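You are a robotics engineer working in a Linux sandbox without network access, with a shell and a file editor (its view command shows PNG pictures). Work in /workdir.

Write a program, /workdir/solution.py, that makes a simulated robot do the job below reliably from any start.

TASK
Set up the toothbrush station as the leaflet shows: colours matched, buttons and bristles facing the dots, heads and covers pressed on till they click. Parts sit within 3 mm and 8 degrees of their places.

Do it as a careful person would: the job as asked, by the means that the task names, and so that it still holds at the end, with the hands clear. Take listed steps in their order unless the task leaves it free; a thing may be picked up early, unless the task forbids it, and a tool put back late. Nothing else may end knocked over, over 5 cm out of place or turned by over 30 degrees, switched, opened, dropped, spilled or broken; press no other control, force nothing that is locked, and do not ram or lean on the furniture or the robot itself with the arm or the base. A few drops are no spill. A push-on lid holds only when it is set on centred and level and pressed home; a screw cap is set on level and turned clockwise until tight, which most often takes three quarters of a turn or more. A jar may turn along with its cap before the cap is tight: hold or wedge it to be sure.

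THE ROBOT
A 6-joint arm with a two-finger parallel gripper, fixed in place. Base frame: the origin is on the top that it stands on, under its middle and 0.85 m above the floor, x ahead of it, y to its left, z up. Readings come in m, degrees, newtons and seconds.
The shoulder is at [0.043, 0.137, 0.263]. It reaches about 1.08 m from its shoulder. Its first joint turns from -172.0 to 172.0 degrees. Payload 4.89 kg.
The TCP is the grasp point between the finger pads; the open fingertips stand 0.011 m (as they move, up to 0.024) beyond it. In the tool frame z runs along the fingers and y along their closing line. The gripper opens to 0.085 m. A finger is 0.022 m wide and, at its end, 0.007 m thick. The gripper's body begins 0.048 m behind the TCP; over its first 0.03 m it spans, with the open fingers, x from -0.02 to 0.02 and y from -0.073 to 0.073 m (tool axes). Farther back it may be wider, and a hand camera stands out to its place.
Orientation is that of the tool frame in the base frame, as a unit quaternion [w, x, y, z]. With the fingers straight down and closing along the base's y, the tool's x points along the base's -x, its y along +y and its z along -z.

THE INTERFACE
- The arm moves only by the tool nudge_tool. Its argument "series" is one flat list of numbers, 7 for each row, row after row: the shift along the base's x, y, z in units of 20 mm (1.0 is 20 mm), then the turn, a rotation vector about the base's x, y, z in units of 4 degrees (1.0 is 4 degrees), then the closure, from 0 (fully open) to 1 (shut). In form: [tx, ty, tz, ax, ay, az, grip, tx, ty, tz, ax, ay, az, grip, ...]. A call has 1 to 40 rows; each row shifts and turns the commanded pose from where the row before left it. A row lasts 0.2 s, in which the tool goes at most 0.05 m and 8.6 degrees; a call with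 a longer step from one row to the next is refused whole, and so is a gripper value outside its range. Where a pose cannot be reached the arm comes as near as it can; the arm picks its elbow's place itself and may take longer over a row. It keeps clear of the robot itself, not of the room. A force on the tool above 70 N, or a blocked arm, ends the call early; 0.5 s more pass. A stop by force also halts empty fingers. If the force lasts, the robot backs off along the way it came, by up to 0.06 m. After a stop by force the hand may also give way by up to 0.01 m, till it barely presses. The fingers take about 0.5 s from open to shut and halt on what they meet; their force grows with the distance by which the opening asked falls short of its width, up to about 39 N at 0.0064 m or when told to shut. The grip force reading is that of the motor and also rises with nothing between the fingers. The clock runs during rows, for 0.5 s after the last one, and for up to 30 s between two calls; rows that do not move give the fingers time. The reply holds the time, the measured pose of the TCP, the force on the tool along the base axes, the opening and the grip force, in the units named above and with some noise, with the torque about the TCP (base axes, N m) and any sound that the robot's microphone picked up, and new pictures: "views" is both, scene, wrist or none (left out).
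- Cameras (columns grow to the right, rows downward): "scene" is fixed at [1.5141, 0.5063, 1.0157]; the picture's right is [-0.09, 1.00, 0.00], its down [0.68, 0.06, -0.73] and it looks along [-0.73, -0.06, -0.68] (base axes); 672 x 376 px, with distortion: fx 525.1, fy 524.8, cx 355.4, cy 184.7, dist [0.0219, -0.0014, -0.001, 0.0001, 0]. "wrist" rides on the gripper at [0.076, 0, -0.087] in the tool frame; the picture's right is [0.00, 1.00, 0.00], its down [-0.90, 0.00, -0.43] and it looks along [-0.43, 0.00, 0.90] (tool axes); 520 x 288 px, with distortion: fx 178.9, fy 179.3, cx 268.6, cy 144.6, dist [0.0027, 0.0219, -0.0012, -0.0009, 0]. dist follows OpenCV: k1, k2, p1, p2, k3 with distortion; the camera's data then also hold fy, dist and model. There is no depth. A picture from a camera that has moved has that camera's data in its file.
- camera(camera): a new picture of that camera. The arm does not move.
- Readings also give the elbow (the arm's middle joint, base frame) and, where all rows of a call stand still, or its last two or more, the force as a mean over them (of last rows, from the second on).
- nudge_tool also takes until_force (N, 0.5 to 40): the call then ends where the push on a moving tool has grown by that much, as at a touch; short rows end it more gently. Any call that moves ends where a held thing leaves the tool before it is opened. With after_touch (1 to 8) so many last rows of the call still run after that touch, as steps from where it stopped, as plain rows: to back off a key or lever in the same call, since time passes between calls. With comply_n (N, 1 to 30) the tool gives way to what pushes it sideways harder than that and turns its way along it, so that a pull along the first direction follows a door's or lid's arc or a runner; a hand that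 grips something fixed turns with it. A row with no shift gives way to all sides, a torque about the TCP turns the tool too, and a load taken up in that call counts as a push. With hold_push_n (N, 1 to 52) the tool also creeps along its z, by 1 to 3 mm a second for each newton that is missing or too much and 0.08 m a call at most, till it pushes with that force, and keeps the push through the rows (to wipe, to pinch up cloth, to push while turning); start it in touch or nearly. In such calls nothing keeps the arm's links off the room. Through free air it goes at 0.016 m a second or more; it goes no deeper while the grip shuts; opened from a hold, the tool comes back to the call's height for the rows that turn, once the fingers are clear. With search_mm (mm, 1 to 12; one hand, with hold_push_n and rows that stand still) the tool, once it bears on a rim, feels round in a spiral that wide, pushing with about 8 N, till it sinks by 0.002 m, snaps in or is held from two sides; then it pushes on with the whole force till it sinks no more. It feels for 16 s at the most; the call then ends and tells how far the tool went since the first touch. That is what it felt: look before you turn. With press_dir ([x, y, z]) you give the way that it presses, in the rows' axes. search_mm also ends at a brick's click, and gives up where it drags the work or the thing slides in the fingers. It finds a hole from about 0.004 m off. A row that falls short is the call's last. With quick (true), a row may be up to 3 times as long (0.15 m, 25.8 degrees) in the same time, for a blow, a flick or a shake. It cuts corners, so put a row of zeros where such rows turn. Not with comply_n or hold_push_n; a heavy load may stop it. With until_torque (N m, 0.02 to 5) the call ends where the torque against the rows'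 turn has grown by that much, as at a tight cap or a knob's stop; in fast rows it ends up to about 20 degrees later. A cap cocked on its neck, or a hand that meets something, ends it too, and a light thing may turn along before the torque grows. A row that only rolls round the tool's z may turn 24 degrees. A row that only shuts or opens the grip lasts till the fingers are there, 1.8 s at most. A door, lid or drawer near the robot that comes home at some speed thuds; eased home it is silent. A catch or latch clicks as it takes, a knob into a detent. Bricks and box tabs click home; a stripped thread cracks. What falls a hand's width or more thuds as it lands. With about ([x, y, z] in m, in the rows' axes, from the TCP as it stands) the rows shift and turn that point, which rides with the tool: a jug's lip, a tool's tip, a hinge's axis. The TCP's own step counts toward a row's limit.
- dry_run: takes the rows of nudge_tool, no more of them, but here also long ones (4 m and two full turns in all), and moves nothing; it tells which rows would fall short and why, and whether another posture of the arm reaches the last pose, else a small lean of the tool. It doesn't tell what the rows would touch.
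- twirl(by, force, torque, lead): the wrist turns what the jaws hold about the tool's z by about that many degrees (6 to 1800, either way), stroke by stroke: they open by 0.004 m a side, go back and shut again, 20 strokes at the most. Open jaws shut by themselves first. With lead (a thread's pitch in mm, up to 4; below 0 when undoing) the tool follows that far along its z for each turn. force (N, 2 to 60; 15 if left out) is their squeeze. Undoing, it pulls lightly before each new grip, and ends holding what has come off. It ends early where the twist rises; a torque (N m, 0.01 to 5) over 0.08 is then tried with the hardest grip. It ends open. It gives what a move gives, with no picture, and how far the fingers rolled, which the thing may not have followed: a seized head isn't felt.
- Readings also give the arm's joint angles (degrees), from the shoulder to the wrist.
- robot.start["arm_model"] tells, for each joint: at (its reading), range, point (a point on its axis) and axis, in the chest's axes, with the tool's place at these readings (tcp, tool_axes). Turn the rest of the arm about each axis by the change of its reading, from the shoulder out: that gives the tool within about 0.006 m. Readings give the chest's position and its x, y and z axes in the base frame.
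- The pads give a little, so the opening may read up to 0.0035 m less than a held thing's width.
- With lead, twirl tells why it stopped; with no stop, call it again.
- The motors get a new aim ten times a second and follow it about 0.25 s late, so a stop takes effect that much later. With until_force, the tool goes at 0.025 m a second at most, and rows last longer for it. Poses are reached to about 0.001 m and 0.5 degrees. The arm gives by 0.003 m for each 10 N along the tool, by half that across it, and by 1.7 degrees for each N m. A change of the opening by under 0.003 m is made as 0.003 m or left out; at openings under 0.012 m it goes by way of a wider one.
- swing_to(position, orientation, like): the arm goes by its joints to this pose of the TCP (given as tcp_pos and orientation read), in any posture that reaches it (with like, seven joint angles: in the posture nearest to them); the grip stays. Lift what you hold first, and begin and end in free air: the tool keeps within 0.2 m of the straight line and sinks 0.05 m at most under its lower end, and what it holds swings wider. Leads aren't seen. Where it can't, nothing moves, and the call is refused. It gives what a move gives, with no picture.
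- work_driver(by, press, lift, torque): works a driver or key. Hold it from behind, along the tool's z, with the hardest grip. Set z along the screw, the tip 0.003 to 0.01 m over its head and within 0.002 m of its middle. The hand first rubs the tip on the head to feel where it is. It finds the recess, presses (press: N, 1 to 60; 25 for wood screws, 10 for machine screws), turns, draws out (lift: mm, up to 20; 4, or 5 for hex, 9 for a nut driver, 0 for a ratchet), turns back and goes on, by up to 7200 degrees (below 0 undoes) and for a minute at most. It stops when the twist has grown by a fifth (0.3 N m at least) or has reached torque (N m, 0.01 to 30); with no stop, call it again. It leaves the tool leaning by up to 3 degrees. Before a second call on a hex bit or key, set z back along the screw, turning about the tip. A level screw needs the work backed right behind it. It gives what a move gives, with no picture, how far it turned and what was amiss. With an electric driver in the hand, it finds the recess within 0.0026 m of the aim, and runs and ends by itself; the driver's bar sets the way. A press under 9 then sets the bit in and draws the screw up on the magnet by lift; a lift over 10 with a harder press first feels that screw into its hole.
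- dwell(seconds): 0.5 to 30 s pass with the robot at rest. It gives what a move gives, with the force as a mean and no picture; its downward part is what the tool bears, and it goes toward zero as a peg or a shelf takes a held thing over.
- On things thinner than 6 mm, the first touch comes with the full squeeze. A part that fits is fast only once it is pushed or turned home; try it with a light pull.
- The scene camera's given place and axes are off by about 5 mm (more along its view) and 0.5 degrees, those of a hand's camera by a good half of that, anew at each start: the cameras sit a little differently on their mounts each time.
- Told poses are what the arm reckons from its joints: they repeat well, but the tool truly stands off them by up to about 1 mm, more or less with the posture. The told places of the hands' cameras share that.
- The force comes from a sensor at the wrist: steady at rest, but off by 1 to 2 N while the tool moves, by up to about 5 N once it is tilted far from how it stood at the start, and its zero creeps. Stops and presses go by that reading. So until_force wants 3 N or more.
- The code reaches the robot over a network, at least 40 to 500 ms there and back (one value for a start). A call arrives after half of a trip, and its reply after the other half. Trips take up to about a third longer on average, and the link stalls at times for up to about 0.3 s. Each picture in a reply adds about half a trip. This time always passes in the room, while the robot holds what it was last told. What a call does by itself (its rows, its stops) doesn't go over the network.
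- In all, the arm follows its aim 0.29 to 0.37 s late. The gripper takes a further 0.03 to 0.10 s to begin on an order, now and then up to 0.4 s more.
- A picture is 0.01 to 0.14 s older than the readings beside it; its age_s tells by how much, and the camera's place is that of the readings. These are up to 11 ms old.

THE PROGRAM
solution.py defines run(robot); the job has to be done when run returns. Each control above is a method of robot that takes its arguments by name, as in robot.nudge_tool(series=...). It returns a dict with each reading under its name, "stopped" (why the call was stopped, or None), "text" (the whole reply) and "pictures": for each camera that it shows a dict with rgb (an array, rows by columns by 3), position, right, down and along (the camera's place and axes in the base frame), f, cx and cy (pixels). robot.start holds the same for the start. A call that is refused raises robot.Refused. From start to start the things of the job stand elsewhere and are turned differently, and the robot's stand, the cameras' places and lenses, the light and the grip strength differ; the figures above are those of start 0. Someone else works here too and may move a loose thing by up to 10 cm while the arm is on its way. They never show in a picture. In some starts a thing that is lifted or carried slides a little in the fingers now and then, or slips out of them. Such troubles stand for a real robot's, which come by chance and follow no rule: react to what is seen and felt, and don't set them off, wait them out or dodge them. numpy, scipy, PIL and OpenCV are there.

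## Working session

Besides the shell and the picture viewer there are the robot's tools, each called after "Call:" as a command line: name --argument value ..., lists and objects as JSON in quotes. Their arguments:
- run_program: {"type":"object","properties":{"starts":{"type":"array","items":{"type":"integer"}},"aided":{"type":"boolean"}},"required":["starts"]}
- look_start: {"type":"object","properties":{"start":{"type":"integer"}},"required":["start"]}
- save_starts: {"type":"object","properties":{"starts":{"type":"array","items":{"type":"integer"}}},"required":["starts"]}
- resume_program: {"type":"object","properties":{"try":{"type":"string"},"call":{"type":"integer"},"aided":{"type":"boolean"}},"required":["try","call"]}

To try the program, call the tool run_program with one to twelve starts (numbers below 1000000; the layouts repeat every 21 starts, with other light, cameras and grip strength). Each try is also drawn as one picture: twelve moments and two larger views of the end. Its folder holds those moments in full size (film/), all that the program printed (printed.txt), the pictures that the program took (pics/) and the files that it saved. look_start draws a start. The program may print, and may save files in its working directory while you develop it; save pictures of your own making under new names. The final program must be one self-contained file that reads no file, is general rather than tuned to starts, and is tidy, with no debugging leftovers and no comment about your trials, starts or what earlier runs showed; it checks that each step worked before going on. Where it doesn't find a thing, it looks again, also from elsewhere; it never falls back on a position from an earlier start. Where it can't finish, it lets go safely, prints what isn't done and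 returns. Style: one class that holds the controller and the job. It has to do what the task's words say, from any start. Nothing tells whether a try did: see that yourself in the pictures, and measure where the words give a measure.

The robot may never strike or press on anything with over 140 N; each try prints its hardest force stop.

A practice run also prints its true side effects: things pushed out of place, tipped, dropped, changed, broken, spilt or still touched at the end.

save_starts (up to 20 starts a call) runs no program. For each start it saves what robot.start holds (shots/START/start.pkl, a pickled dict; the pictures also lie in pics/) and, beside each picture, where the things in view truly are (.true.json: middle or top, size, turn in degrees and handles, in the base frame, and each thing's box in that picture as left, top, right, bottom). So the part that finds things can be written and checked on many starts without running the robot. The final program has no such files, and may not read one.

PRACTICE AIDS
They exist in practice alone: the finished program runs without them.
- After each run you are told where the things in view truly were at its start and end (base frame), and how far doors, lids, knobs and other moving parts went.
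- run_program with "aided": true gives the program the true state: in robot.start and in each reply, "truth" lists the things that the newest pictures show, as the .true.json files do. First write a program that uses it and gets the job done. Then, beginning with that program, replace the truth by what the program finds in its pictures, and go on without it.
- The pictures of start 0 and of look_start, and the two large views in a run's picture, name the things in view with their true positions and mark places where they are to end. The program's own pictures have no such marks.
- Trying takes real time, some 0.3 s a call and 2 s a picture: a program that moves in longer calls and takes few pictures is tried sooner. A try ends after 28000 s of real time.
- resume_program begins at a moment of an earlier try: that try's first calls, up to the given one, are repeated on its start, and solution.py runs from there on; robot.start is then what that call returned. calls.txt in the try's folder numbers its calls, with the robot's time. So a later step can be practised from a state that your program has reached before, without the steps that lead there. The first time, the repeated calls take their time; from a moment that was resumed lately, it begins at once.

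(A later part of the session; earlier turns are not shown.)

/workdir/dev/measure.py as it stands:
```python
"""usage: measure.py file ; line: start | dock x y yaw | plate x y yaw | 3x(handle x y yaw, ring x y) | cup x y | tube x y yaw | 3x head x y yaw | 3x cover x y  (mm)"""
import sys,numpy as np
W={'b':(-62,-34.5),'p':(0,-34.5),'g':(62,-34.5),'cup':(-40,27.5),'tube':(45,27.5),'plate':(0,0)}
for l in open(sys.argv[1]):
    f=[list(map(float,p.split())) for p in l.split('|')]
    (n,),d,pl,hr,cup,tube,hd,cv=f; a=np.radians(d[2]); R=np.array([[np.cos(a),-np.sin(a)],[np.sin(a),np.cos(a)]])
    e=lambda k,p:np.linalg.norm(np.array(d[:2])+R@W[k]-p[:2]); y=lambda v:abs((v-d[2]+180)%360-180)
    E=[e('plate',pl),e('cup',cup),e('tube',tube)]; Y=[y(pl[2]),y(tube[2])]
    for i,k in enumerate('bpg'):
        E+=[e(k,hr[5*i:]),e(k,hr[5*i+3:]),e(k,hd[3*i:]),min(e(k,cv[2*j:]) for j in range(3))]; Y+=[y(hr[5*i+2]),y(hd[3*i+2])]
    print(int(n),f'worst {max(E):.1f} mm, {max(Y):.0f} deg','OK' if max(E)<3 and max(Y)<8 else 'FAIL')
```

Call:
run_program --starts '[169,172,175,177,179,182,183,186,188,170]'

```text
start 169: the program ran to its end; ended at 1135 s after 524 calls; force stops 0; side effects: none; picture: runs/029_start169/film.png
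truly, at the start (base frame, m): toothbrush dock middle [0.68, -0.054, 0.024], turned 97.0 degrees; bamboo deck plate middle [0.926, -0.075, 0.021], turned 2.0 degrees; blue toothbrush handle middle [0.421, 0.03, 0.076], turned 0.0 degrees; blue name ring middle [0.492, -0.09, 0.01], turned 0.0 degrees; pink toothbrush handle middle [0.491, 0.03, 0.076], turned 0.0 degrees; pink name ring middle [0.352, -0.091, 0.01], turned 0.0 degrees; green toothbrush handle middle [0.351, 0.029, 0.076], turned 0.0 degrees; green name ring middle [0.422, -0.09, 0.01], turned 0.0 degrees; white rinsing cup middle [1.004, 0.038, 0.049], turned -174.0 degrees; toothpaste tube with the red cap middle [1.087, -0.029, 0.068], turned -127.0 degrees; blue brush head middle [0.352, -0.031, 0.038], turned 0.0 degrees; clear head cover middle [0.848, 0.032, 0.03], turned 2.0 degrees; pink brush head middle [0.422, -0.031, 0.038], turned 0.0 degrees; clear head cover middle [0.898, 0.034, 0.03], turned 2.0 degrees; green brush head middle [0.492, -0.03, 0.038], turned 0.0 degrees; clear head cover middle [0.948, 0.036, 0.03], turned 2.0 degrees
truly, at the end (base frame, m): toothbrush dock middle [0.68, -0.054, 0.024], turned 97.0 degrees; bamboo deck plate middle [0.68, -0.054, 0.037], turned 96.0 degrees; blue toothbrush handle middle [0.721, -0.112, 0.084], turned 95.0 degrees; blue name ring middle [0.721, -0.112, 0.13], turned 19.0 degrees; pink toothbrush handle middle [0.715, -0.05, 0.084], turned 95.0 degrees; pink name ring middle [0.715, -0.05, 0.13], turned 16.0 degrees; green toothbrush handle middle [0.707, 0.011, 0.084], turned 96.0 degrees; green name ring middle [0.707, 0.011, 0.13], turned 11.0 degrees; white rinsing cup middle [0.657, -0.097, 0.057], turned -180.0 degrees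; toothpaste tube with the red cap middle [0.648, -0.012, 0.076], turned 99.0 degrees; blue brush head middle [0.722, -0.111, 0.166], turned 96.0 degrees; clear head cover middle [0.721, -0.112, 0.182], turned 1.0 degrees; pink brush head middle [0.715, -0.05, 0.166], turned 97.0 degrees; clear head cover middle [0.715, -0.05, 0.182], turned 5.0 degrees; green brush head middle [0.708, 0.011, 0.166], turned 97.0 degrees; clear head cover middle [0.707, 0.011, 0.182], turned -1.0 degrees
The toothbrush station is set up.

start 172: the program ran to its end; ended at 1143 s after 524 calls; force stops 0; side effects: none; picture: runs/029_start172/film.png
truly, at the start (base frame, m): toothbrush dock middle [0.489, -0.492, 0.024], turned -38.0 degrees; bamboo deck plate middle [0.659, -0.668, 0.021], turned -45.0 degrees; blue toothbrush handle middle [0.323, -0.219, 0.076], turned -41.0 degrees; blue name ring middle [0.296, -0.355, 0.01], turned -41.0 degrees; pink toothbrush handle middle [0.375, -0.265, 0.076], turned -41.0 degrees; pink name ring middle [0.191, -0.263, 0.01], turned -41.0 degrees; green toothbrush handle middle [0.27, -0.173, 0.076], turned -41.0 degrees; green name ring middle [0.243, -0.309, 0.01], turned -41.0 degrees; white rinsing cup middle [0.822, -0.713, 0.049], turned -45.0 degrees; toothpaste tube with the red cap middle [0.753, -0.785, 0.068], turned -45.0 degrees; blue brush head middle [0.23, -0.218, 0.038], turned -41.0 degrees; clear head cover middle [0.685, -0.539, 0.03], turned -45.0 degrees; pink brush head middle [0.283, -0.264, 0.038], turned -41.0 degrees; clear head cover middle [0.707, -0.576, 0.019], turned 103.0 degrees; green brush head middle [0.335, -0.311, 0.038], turned -41.0 degrees; clear head cover middle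 [0.755, -0.609, 0.03], turned -45.0 degrees
truly, at the end (base frame, m): toothbrush dock middle [0.489, -0.492, 0.024], turned -39.0 degrees; bamboo deck plate middle [0.489, -0.491, 0.037], turned -39.0 degrees; blue toothbrush handle middle [0.419, -0.481, 0.084], turned -39.0 degrees; blue name ring middle [0.419, -0.481, 0.13], turned -23.0 degrees; pink toothbrush handle middle [0.466, -0.519, 0.084], turned -37.0 degrees; pink name ring middle [0.466, -0.519, 0.13], turned -30.0 degrees; green toothbrush handle middle [0.515, -0.558, 0.084], turned -38.0 degrees; green name ring middle [0.515, -0.558, 0.13], turned -22.0 degrees; white rinsing cup middle [0.475, -0.447, 0.057], turned -28.0 degrees; toothpaste tube with the red cap middle [0.541, -0.499, 0.076], turned -38.0 degrees; blue brush head middle [0.419, -0.481, 0.166], turned -40.0 degrees; clear head cover middle [0.467, -0.519, 0.182], turned -45.0 degrees; pink brush head middle [0.466, -0.519, 0.166], turned -38.0 degrees; clear head cover middle [0.515, -0.557, 0.182], turned -179.0 degrees; green brush head middle [0.515, -0.558, 0.166], turned -38.0 degrees; clear head cover middle [0.419, -0.481, 0.182], turned -104.0 degrees
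The toothbrush station is set up.

start 175: the program ran to its end; ended at 1391 s after 579 calls; force stops 0; side effects: none; picture: runs/029_start175/film.png
truly, at the start (base frame, m): toothbrush dock middle [0.444, -0.438, 0.024], turned 133.0 degrees; bamboo deck plate middle [0.634, -0.647, 0.021], turned -45.0 degrees; blue toothbrush handle middle [0.319, -0.218, 0.076], turned -42.0 degrees; blue name ring middle [0.289, -0.354, 0.01], turned -42.0 degrees; pink toothbrush handle middle [0.37, -0.265, 0.076], turned -42.0 degrees; pink name ring middle [0.186, -0.26, 0.01], turned -42.0 degrees; green toothbrush handle middle [0.267, -0.171, 0.076], turned -42.0 degrees; green name ring middle [0.238, -0.307, 0.01], turned -42.0 degrees; white rinsing cup middle [0.797, -0.691, 0.049], turned -45.0 degrees; toothpaste tube with the red cap middle [0.728, -0.764, 0.068], turned -45.0 degrees; blue brush head middle [0.226, -0.216, 0.038], turned -42.0 degrees; clear head cover middle [0.659, -0.518, 0.03], turned -45.0 degrees; pink brush head middle [0.278, -0.263, 0.038], turned -42.0 degrees; clear head cover middle [0.751, -0.634, 0.019], turned -127.0 degrees; green brush head middle [0.33, -0.31, 0.038], turned -42.0 degrees; clear head cover middle [0.73, -0.588, 0.03], turned -45.0 degrees
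truly, at the end (base frame, m): toothbrush dock middle [0.444, -0.438, 0.024], turned 133.0 degrees; bamboo deck plate middle [0.445, -0.438, 0.037], turned 133.0 degrees; blue toothbrush handle middle [0.513, -0.459, 0.084], turned 131.0 degrees; blue name ring middle [0.512, -0.459, 0.13], turned -32.0 degrees; pink toothbrush handle middle [0.47, -0.414, 0.084], turned 131.0 degrees; pink name ring middle [0.47, -0.415, 0.13], turned -38.0 degrees; green toothbrush handle middle [0.428, -0.369, 0.084], turned 133.0 degrees; green name ring middle [0.428, -0.369, 0.13], turned -27.0 degrees; white rinsing cup middle [0.452, -0.487, 0.057], turned -31.0 degrees; toothpaste tube with the red cap middle [0.395, -0.424, 0.076], turned 135.0 degrees; blue brush head middle [0.513, -0.459, 0.166], turned 131.0 degrees; clear head cover middle [0.47, -0.415, 0.182], turned -49.0 degrees; pink brush head middle [0.471, -0.414, 0.166], turned 132.0 degrees; clear head cover middle [0.428, -0.37, 0.182], turned -125.0 degrees; green brush head middle [0.428, -0.369, 0.166], turned 133.0 degrees; clear head cover middle [0.513, -0.459, 0.182], turned -54.0 degrees
Setback: the third cover is no longer where it was
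The toothbrush station is set up.

start 177: the program ran to its end; ended at 1132 s after 502 calls; force stops 0; side effects: none; picture: runs/029_start177/film.png
truly, at the start (base frame, m): toothbrush dock middle [0.679, -0.046, 0.024], turned -11.0 degrees; bamboo deck plate middle [0.957, -0.07, 0.021], turned 0.0 degrees; blue toothbrush handle middle [0.421, 0.028, 0.076], turned -2.0 degrees; blue name ring middle [0.488, -0.094, 0.01], turned -2.0 degrees; pink toothbrush handle middle [0.491, 0.026, 0.076], turned -2.0 degrees; pink name ring middle [0.348, -0.09, 0.01], turned -2.0 degrees; green toothbrush handle middle [0.351, 0.03, 0.076], turned -2.0 degrees; green name ring middle [0.418, -0.092, 0.01], turned -2.0 degrees; white rinsing cup middle [1.108, 0.039, 0.049], turned -84.0 degrees; toothpaste tube with the red cap middle [1.107, -0.028, 0.068], turned -169.0 degrees; blue brush head middle [0.349, -0.03, 0.038], turned -2.0 degrees; clear head cover middle [0.884, 0.04, 0.03], turned 0.0 degrees; pink brush head middle [0.419, -0.032, 0.038], turned -2.0 degrees; clear head cover middle [0.934, 0.04, 0.03], turned 0.0 degrees; green brush head middle [0.489, -0.034, 0.038], turned -2.0 degrees; clear head cover middle [0.984, 0.04, 0.03], turned 0.0 degrees
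truly, at the end (base frame, m): toothbrush dock middle [0.679, -0.046, 0.024], turned -11.0 degrees; bamboo deck plate middle [0.679, -0.047, 0.037], turned -11.0 degrees; blue toothbrush handle middle [0.612, -0.069, 0.084], turned -12.0 degrees; blue name ring middle [0.612, -0.068, 0.13], turned 20.0 degrees; pink toothbrush handle middle [0.673, -0.081, 0.084], turned -11.0 degrees; pink name ring middle [0.673, -0.081, 0.13], turned 12.0 degrees; green toothbrush handle middle [0.733, -0.093, 0.084], turned -10.0 degrees; green name ring middle [0.733, -0.093, 0.13], turned 13.0 degrees; white rinsing cup middle [0.645, -0.012, 0.057], turned -44.0 degrees; toothpaste tube with the red cap middle [0.729, -0.029, 0.076], turned -12.0 degrees; blue brush head middle [0.612, -0.069, 0.166], turned -12.0 degrees; clear head cover middle [0.612, -0.069, 0.182], turned -4.0 degrees; pink brush head middle [0.673, -0.081, 0.166], turned -10.0 degrees; clear head cover middle [0.673, -0.081, 0.182], turned 2.0 degrees; green brush head middle [0.733, -0.093, 0.166], turned -11.0 degrees; clear head cover middle [0.733, -0.093, 0.182], turned -9.0 degrees
The toothbrush station is set up.

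start 179: the program ran to its end; ended at 1605 s after 774 calls; force stops 0; side effects: none; picture: runs/029_start179/film.png
truly, at the start (base frame, m): toothbrush dock middle [0.681, -0.022, 0.024], turned 20.0 degrees; bamboo deck plate middle [0.958, -0.07, 0.021], turned 4.0 degrees; blue toothbrush handle middle [0.407, 0.016, 0.076], turned -3.0 degrees; blue name ring middle [0.47, -0.108, 0.01], turned -3.0 degrees; pink toothbrush handle middle [0.477, 0.012, 0.076], turned -3.0 degrees; pink name ring middle [0.33, -0.1, 0.01], turned -3.0 degrees; green toothbrush handle middle [0.337, 0.02, 0.076], turned -3.0 degrees; green name ring middle [0.4, -0.104, 0.01], turned -3.0 degrees; white rinsing cup middle [1.113, 0.049, 0.049], turned -5.0 degrees; toothpaste tube with the red cap middle [1.108, -0.077, 0.068], turned 4.0 degrees; blue brush head middle [0.334, -0.04, 0.038], turned -3.0 degrees; clear head cover middle [1.02, 0.028, 0.019], turned -169.0 degrees; pink brush head middle [0.404, -0.044, 0.038], turned -3.0 degrees; clear head cover middle [0.888, 0.035, 0.018], turned 15.0 degrees; green brush head middle [0.473, -0.048, 0.038], turned -3.0 degrees; clear head cover middle [0.944, 0.041, 0.018], turned -88.0 degrees
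truly, at the end (base frame, m): toothbrush dock middle [0.681, -0.022, 0.024], turned 20.0 degrees; bamboo deck plate middle [0.682, -0.022, 0.037], turned 20.0 degrees; blue toothbrush handle middle [0.636, -0.076, 0.084], turned 21.0 degrees; blue name ring middle [0.636, -0.076, 0.13], turned 14.0 degrees; pink toothbrush handle middle [0.693, -0.055, 0.084], turned 21.0 degrees; pink name ring middle [0.693, -0.055, 0.13], turned 10.0 degrees; green toothbrush handle middle [0.751, -0.033, 0.084], turned 18.0 degrees; green name ring middle [0.751, -0.033, 0.13], turned 13.0 degrees; white rinsing cup middle [0.634, -0.01, 0.057], turned 24.0 degrees; toothpaste tube with the red cap middle [0.714, 0.019, 0.076], turned 21.0 degrees; blue brush head middle [0.636, -0.076, 0.166], turned 20.0 degrees; clear head cover middle [0.693, -0.055, 0.182], turned -73.0 degrees; pink brush head middle [0.693, -0.055, 0.166], turned 21.0 degrees; clear head cover middle [0.636, -0.076, 0.182], turned 23.0 degrees; green brush head middle [0.751, -0.033, 0.166], turned 18.0 degrees; clear head cover middle [0.752, -0.033, 0.182], turned -21.0 degrees
The toothbrush station is set up.

start 182: the program ran to its end; ended at 1270 s after 596 calls; force stops 0; side effects: none; picture: runs/029_start182/film.png
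truly, at the start (base frame, m): toothbrush dock middle [0.733, -0.057, 0.024], turned -103.0 degrees; bamboo deck plate middle [0.938, -0.057, 0.021], turned 0.0 degrees; blue toothbrush handle middle [0.408, 0.022, 0.076], turned 6.0 degrees; blue name ring middle [0.491, -0.09, 0.01], turned 6.0 degrees; pink toothbrush handle middle [0.477, 0.029, 0.076], turned 6.0 degrees; pink name ring middle [0.352, -0.106, 0.01], turned 6.0 degrees; green toothbrush handle middle [0.338, 0.014, 0.076], turned 6.0 degrees; green name ring middle [0.421, -0.098, 0.01], turned 6.0 degrees; white rinsing cup middle [1.085, 0.027, 0.049], turned 0.0 degrees; toothpaste tube with the red cap middle [1.088, -0.073, 0.068], turned 0.0 degrees; blue brush head middle [0.345, -0.046, 0.038], turned 6.0 degrees; clear head cover middle [0.995, 0.215, 0.013], turned -43.0 degrees; pink brush head middle [0.415, -0.038, 0.038], turned 6.0 degrees; clear head cover middle [0.915, 0.053, 0.03], turned 0.0 degrees; green brush head middle [0.484, -0.031, 0.038], turned 6.0 degrees; clear head cover middle [0.965, 0.053, 0.03], turned 0.0 degrees
truly, at the end (base frame, m): toothbrush dock middle [0.733, -0.057, 0.024], turned -103.0 degrees; bamboo deck plate middle [0.734, -0.056, 0.037], turned -103.0 degrees; blue toothbrush handle middle [0.714, 0.012, 0.084], turned -103.0 degrees; blue name ring middle [0.714, 0.012, 0.13], turned 18.0 degrees; pink toothbrush handle middle [0.699, -0.048, 0.084], turned -103.0 degrees; pink name ring middle [0.699, -0.048, 0.13], turned 23.0 degrees; green toothbrush handle middle [0.686, -0.109, 0.084], turned -102.0 degrees; green name ring middle [0.686, -0.109, 0.13], turned 28.0 degrees; white rinsing cup middle [0.769, -0.024, 0.057], turned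 28.0 degrees; toothpaste tube with the red cap middle [0.75, -0.107, 0.076], turned -103.0 degrees; blue brush head middle [0.714, 0.012, 0.166], turned -104.0 degrees; clear head cover middle [0.686, -0.109, 0.182], turned -84.0 degrees; pink brush head middle [0.699, -0.048, 0.166], turned -104.0 degrees; clear head cover middle [0.699, -0.048, 0.182], turned -12.0 degrees; green brush head middle [0.686, -0.109, 0.166], turned -103.0 degrees; clear head cover middle [0.714, 0.012, 0.182], turned -7.0 degrees
The toothbrush station is set up.

start 183: the program ran to its end; ended at 1476 s after 614 calls; force stops 0; side effects: none; picture: runs/029_start183/film.png
truly, at the start (base frame, m): toothbrush dock middle [0.685, -0.081, 0.024], turned -175.0 degrees; bamboo deck plate middle [0.928, -0.075, 0.021], turned -1.0 degrees; blue toothbrush handle middle [0.42, 0.017, 0.076], turned 4.0 degrees; blue name ring middle [0.499, -0.097, 0.01], turned 4.0 degrees; pink toothbrush handle middle [0.49, 0.022, 0.076], turned 4.0 degrees; pink name ring middle [0.359, -0.108, 0.01], turned 4.0 degrees; green toothbrush handle middle [0.35, 0.012, 0.076], turned 4.0 degrees; green name ring middle [0.429, -0.103, 0.01], turned 4.0 degrees; white rinsing cup middle [1.076, 0.006, 0.049], turned -1.0 degrees; toothpaste tube with the red cap middle [1.094, -0.064, 0.068], turned 129.0 degrees; blue brush head middle [0.355, -0.049, 0.038], turned 4.0 degrees; clear head cover middle [0.856, 0.036, 0.03], turned -1.0 degrees; pink brush head middle [0.425, -0.043, 0.038], turned 4.0 degrees; clear head cover middle [0.907, 0.02, 0.019], turned -87.0 degrees; green brush head middle [0.494, -0.038, 0.038], turned 4.0 degrees; clear head cover middle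 [0.956, 0.034, 0.03], turned -1.0 degrees
truly, at the end (base frame, m): toothbrush dock middle [0.685, -0.08, 0.024], turned -175.0 degrees; bamboo deck plate middle [0.685, -0.08, 0.037], turned -175.0 degrees; blue toothbrush handle middle [0.743, -0.04, 0.084], turned -176.0 degrees; blue name ring middle [0.743, -0.04, 0.13], turned 28.0 degrees; pink toothbrush handle middle [0.682, -0.046, 0.084], turned -175.0 degrees; pink name ring middle [0.682, -0.046, 0.13], turned 21.0 degrees; green toothbrush handle middle [0.62, -0.052, 0.084], turned -173.0 degrees; green name ring middle [0.62, -0.051, 0.13], turned 23.0 degrees; white rinsing cup middle [0.728, -0.103, 0.057], turned 17.0 degrees; toothpaste tube with the red cap middle [0.642, -0.112, 0.076], turned -175.0 degrees; blue brush head middle [0.743, -0.039, 0.166], turned -175.0 degrees; clear head cover middle [0.62, -0.052, 0.182], turned -11.0 degrees; pink brush head middle [0.682, -0.045, 0.166], turned -176.0 degrees; clear head cover middle [0.682, -0.046, 0.182], turned -109.0 degrees; green brush head middle [0.62, -0.051, 0.166], turned -174.0 degrees; clear head cover middle [0.743, -0.04, 0.182], turned -5.0 degrees
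Setback: the pink handle slipped out
The toothbrush station is set up.

start 186: the program ran to its end; ended at 554 s after 185 calls; force stops 0; side effects: none; picture: runs/029_start186/film.png
truly, at the start (base frame, m): toothbrush dock middle [0.687, -0.041, 0.024], turned -156.0 degrees; bamboo deck plate middle [0.948, -0.068, 0.021], turned 2.0 degrees; blue toothbrush handle middle [0.422, 0.018, 0.076], turned -1.0 degrees; blue name ring middle [0.49, -0.104, 0.01], turned -1.0 degrees; pink toothbrush handle middle [0.492, 0.016, 0.076], turned -1.0 degrees; pink name ring middle [0.35, -0.101, 0.01], turned -1.0 degrees; green toothbrush handle middle [0.352, 0.019, 0.076], turned -1.0 degrees; green name ring middle [0.42, -0.102, 0.01], turned -1.0 degrees; white rinsing cup middle [1.107, 0.011, 0.049], turned -30.0 degrees; toothpaste tube with the red cap middle [1.099, -0.078, 0.068], turned 2.0 degrees; blue brush head middle [0.351, -0.042, 0.038], turned -1.0 degrees; clear head cover middle [0.871, 0.039, 0.03], turned 2.0 degrees; pink brush head middle [0.421, -0.043, 0.038], turned -1.0 degrees; clear head cover middle [0.921, 0.041, 0.03], turned 2.0 degrees; green brush head middle [0.491, -0.044, 0.038], turned -1.0 degrees; clear head cover middle [0.986, 0.048, 0.019], turned -107.0 degrees
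truly, at the end (base frame, m): toothbrush dock middle [0.687, -0.041, 0.024], turned -156.0 degrees; bamboo deck plate middle [0.948, -0.068, 0.021], turned 2.0 degrees; blue toothbrush handle middle [0.422, 0.018, 0.076], turned -1.0 degrees; blue name ring middle [0.49, -0.104, 0.01], turned -1.0 degrees; pink toothbrush handle middle [0.492, 0.016, 0.076], turned -1.0 degrees; pink name ring middle [0.35, -0.101, 0.01], turned -1.0 degrees; green toothbrush handle middle [0.352, 0.019, 0.076], turned -1.0 degrees; green name ring middle [0.42, -0.102, 0.01], turned -1.0 degrees; white rinsing cup middle [1.107, 0.011, 0.049], turned -30.0 degrees; toothpaste tube with the red cap middle [1.099, -0.078, 0.068], turned 2.0 degrees; blue brush head middle [0.351, -0.042, 0.038], turned -1.0 degrees; clear head cover middle [0.871, 0.039, 0.03], turned 2.0 degrees; pink brush head middle [0.421, -0.043, 0.038], turned -1.0 degrees; clear head cover middle [0.921, 0.041, 0.03], turned 2.0 degrees; green brush head middle [0.491, -0.044, 0.038], turned -1.0 degrees; clear head cover middle [0.986, 0.048, 0.019], turned -107.0 degrees
Setback: the dock is not to be seen
Setback: the dock is not to be seen
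Setback: the dock is not to be seen
Setback: the dock is not to be seen
Setback: the dock is not to be seen
Setback: the dock is not to be seen
Setback: the dock is not to be seen
Setback: the dock is not to be seen
Stopped: too many tries at the survey of the bench
Not done: plate, cup, tube, blue handle, pink handle, green handle, blue ring, pink ring, green ring, blue head, pink head, green head, first cover, second cover, third cover, last check

start 188: the program ran to its end; ended at 1341 s after 511 calls; force stops 0; side effects: none; picture: runs/029_start188/film.png
truly, at the start (base frame, m): toothbrush dock middle [0.64, -0.035, 0.024], turned 77.0 degrees; bamboo deck plate middle [0.941, -0.071, 0.021], turned 2.0 degrees; blue toothbrush handle middle [0.407, 0.027, 0.076], turned 2.0 degrees; blue name ring middle [0.481, -0.09, 0.01], turned 2.0 degrees; pink toothbrush handle middle [0.477, 0.029, 0.076], turned 2.0 degrees; pink name ring middle [0.341, -0.095, 0.01], turned 2.0 degrees; green toothbrush handle middle [0.337, 0.025, 0.076], turned 2.0 degrees; green name ring middle [0.411, -0.093, 0.01], turned 2.0 degrees; white rinsing cup middle [1.085, 0.017, 0.049], turned 2.0 degrees; toothpaste tube with the red cap middle [1.091, -0.083, 0.068], turned 2.0 degrees; blue brush head middle [0.339, -0.036, 0.038], turned 2.0 degrees; clear head cover middle [0.865, 0.036, 0.03], turned 2.0 degrees; pink brush head middle [0.409, -0.033, 0.038], turned 2.0 degrees; clear head cover middle [0.915, 0.037, 0.03], turned 2.0 degrees; green brush head middle [0.479, -0.031, 0.038], turned 2.0 degrees; clear head cover middle [0.965, 0.039, 0.03], turned 2.0 degrees
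truly, at the end (base frame, m): toothbrush dock middle [0.64, -0.035, 0.024], turned 77.0 degrees; bamboo deck plate middle [0.64, -0.035, 0.037], turned 77.0 degrees; blue toothbrush handle middle [0.659, -0.104, 0.084], turned 74.0 degrees; blue name ring middle [0.66, -0.104, 0.13], turned 23.0 degrees; pink toothbrush handle middle [0.674, -0.044, 0.084], turned 77.0 degrees; pink name ring middle [0.674, -0.044, 0.13], turned 0.0 degrees; green toothbrush handle middle [0.688, 0.016, 0.084], turned 77.0 degrees; green name ring middle [0.688, 0.016, 0.13], turned -6.0 degrees; white rinsing cup middle [0.603, -0.068, 0.057], turned 23.0 degrees; toothpaste tube with the red cap middle [0.624, 0.015, 0.076], turned 78.0 degrees; blue brush head middle [0.66, -0.104, 0.166], turned 77.0 degrees; clear head cover middle [0.689, 0.016, 0.182], turned -7.0 degrees; pink brush head middle [0.674, -0.044, 0.166], turned 77.0 degrees; clear head cover middle [0.674, -0.044, 0.182], turned -10.0 degrees; green brush head middle [0.689, 0.016, 0.166], turned 76.0 degrees; clear head cover middle [0.659, -0.104, 0.182], turned -4.0 degrees
The toothbrush station is set up.

start 170: the program ran to its end; ended at 1432 s after 576 calls; force stops 0; side effects: none; picture: runs/029_start170/film.png
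truly, at the start (base frame, m): toothbrush dock middle [0.691, -0.073, 0.024], turned -161.0 degrees; bamboo deck plate middle [0.943, -0.064, 0.021], turned -2.0 degrees; blue toothbrush handle middle [0.398, 0.019, 0.076], turned 1.0 degrees; blue name ring middle [0.47, -0.1, 0.01], turned 1.0 degrees; pink toothbrush handle middle [0.468, 0.02, 0.076], turned 1.0 degrees; pink name ring middle [0.33, -0.102, 0.01], turned 1.0 degrees; green toothbrush handle middle [0.328, 0.018, 0.076], turned 1.0 degrees; green name ring middle [0.4, -0.101, 0.01], turned 1.0 degrees; white rinsing cup middle [1.092, 0.016, 0.049], turned -2.0 degrees; toothpaste tube with the red cap middle [1.092, -0.084, 0.068], turned -2.0 degrees; blue brush head middle [0.329, -0.042, 0.038], turned 1.0 degrees; clear head cover middle [0.855, 0.043, 0.019], turned -91.0 degrees; pink brush head middle [0.399, -0.041, 0.038], turned 1.0 degrees; clear head cover middle [1.017, 0.047, 0.019], turned 171.0 degrees; green brush head middle [0.469, -0.04, 0.038], turned 1.0 degrees; clear head cover middle [0.973, 0.045, 0.03], turned -2.0 degrees
truly, at the end (base frame, m): toothbrush dock middle [0.691, -0.073, 0.024], turned -161.0 degrees; bamboo deck plate middle [0.691, -0.073, 0.037], turned -162.0 degrees; blue toothbrush handle middle [0.738, -0.021, 0.084], turned -161.0 degrees; blue name ring middle [0.738, -0.02, 0.13], turned 20.0 degrees; pink toothbrush handle middle [0.681, -0.041, 0.084], turned -161.0 degrees; pink name ring middle [0.68, -0.041, 0.13], turned 0.0 degrees; green toothbrush handle middle [0.621, -0.06, 0.084], turned -161.0 degrees; green name ring middle [0.621, -0.06, 0.13], turned 35.0 degrees; white rinsing cup middle [0.739, -0.087, 0.057], turned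 13.0 degrees; toothpaste tube with the red cap middle [0.657, -0.114, 0.076], turned -163.0 degrees; blue brush head middle [0.738, -0.02, 0.166], turned -161.0 degrees; clear head cover middle [0.738, -0.021, 0.182], turned 152.0 degrees; pink brush head middle [0.681, -0.041, 0.166], turned -162.0 degrees; clear head cover middle [0.622, -0.06, 0.182], turned -64.0 degrees; green brush head middle [0.621, -0.06, 0.166], turned -160.0 degrees; clear head cover middle [0.681, -0.041, 0.182], turned -3.0 degrees
Setback: the first cover is no longer where it was
The toothbrush station is set up.
```

```bash
cd /workdir
cat > tmp/r29.txt <<'EOF'
169|680 -54 97|680 -54 96|721 -112 95 721 -112 715 -50 95 715 -50 707 11 96 707 11|657 -97|648 -12 99|722 -111 96 715 -50 97 708 11 97|721 -112 715 -50 707 11
172|489 -492 -39|489 -491 -39|419 -481 -39 419 -481 466 -519 -37 466 -519 515 -558 -38 515 -558|475 -447|541 -499 -38|419 -481 -40 466 -519 -38 515 -558 -38|467 -519 515 -557 419 -481
175|444 -438 133|445 -438 133|513 -459 131 512 -459 470 -414 131 470 -415 428 -369 133 428 -369|452 -487|395 -424 135|513 -459 131 471 -414 132 428 -369 133|470 -415 428 -370 513 -459
177|679 -46 -11|679 -47 -11|612 -69 -12 612 -68 673 -81 -11 673 -81 733 -93 -10 733 -93|645 -12|729 -29 -12|612 -69 -12 673 -81 -10 733 -93 -11|612 -69 673 -81 733 -93
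179|681 -22 20|682 -22 20|636 -76 21 636 -76 693 -55 21 693 -55 751 -33 18 751 -33|634 -10|714 19 21|636 -76 20 693 -55 21 751 -33 18|693 -55 636 -76 752 -33
182|733 -57 -103|734 -56 -103|714 12 -103 714 12 699 -48 -103 699 -48 686 -109 -102 686 -109|769 -24|750 -107 -103|714 12 -104 699 -48 -104 686 -109 -103|686 -109 699 -48 714 12
183|685 -80 -175|685 -80 -175|743 -40 -176 743 -40 682 -46 -175 682 -46 620 -52 -173 620 -51|728 -103|642 -112 -175|743 -39 -175 682 -45 -176 620 -51 -174|620 -52 682 -46 743 -40
188|640 -35 77|640 -35 77|659 -104 74 660 -104 674 -44 77 674 -44 688 16 77 688 16|603 -68|624 15 78|660 -104 77 674 -44 77 689 16 76|689 16 674 -44 659 -104
170|691 -73 -161|691 -73 -162|738 -21 -161 738 -20 681 -41 -161 680 -41 621 -60 -161 621 -60|739 -87|657 -114 -163|738 -20 -161 681 -41 -162 621 -60 -160|738 -21 622 -60 681 -41
EOF
python dev/measure.py tmp/r29.txt; ls runs/029_start186/pics | grep wrist.png | head -14 | tr '\n' ' '; python - <<'EOF'
import cv2,glob,numpy as np
fs=sorted(glob.glob('/workdir/runs/029_start186/pics/*_wrist.png'))[1:7]
ims=[cv2.imread(f) for f in fs]
cv2.imwrite('/workdir/tmp/a.png',np.vstack([np.hstack(ims[i:i+2]) for i in (0,2,4)]))
EOF
```

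```text
169 worst 1.5 mm, 2 deg OK
172 worst 1.6 mm, 2 deg OK
175 worst 1.8 mm, 2 deg OK
177 worst 1.5 mm, 1 deg OK
179 worst 1.5 mm, 2 deg OK
182 worst 1.4 mm, 1 deg OK
183 worst 1.4 mm, 2 deg OK
188 worst 2.2 mm, 3 deg OK
170 worst 1.6 mm, 2 deg OK
000_wrist.png 004_wrist.png 006_wrist.png 009_wrist.png 011_wrist.png 014_wrist.png 017_wrist.png 020_wrist.png 022_wrist.png 025_wrist.png 028_wrist.png 035_wrist.png 037_wrist.png 040_wrist.png 
```

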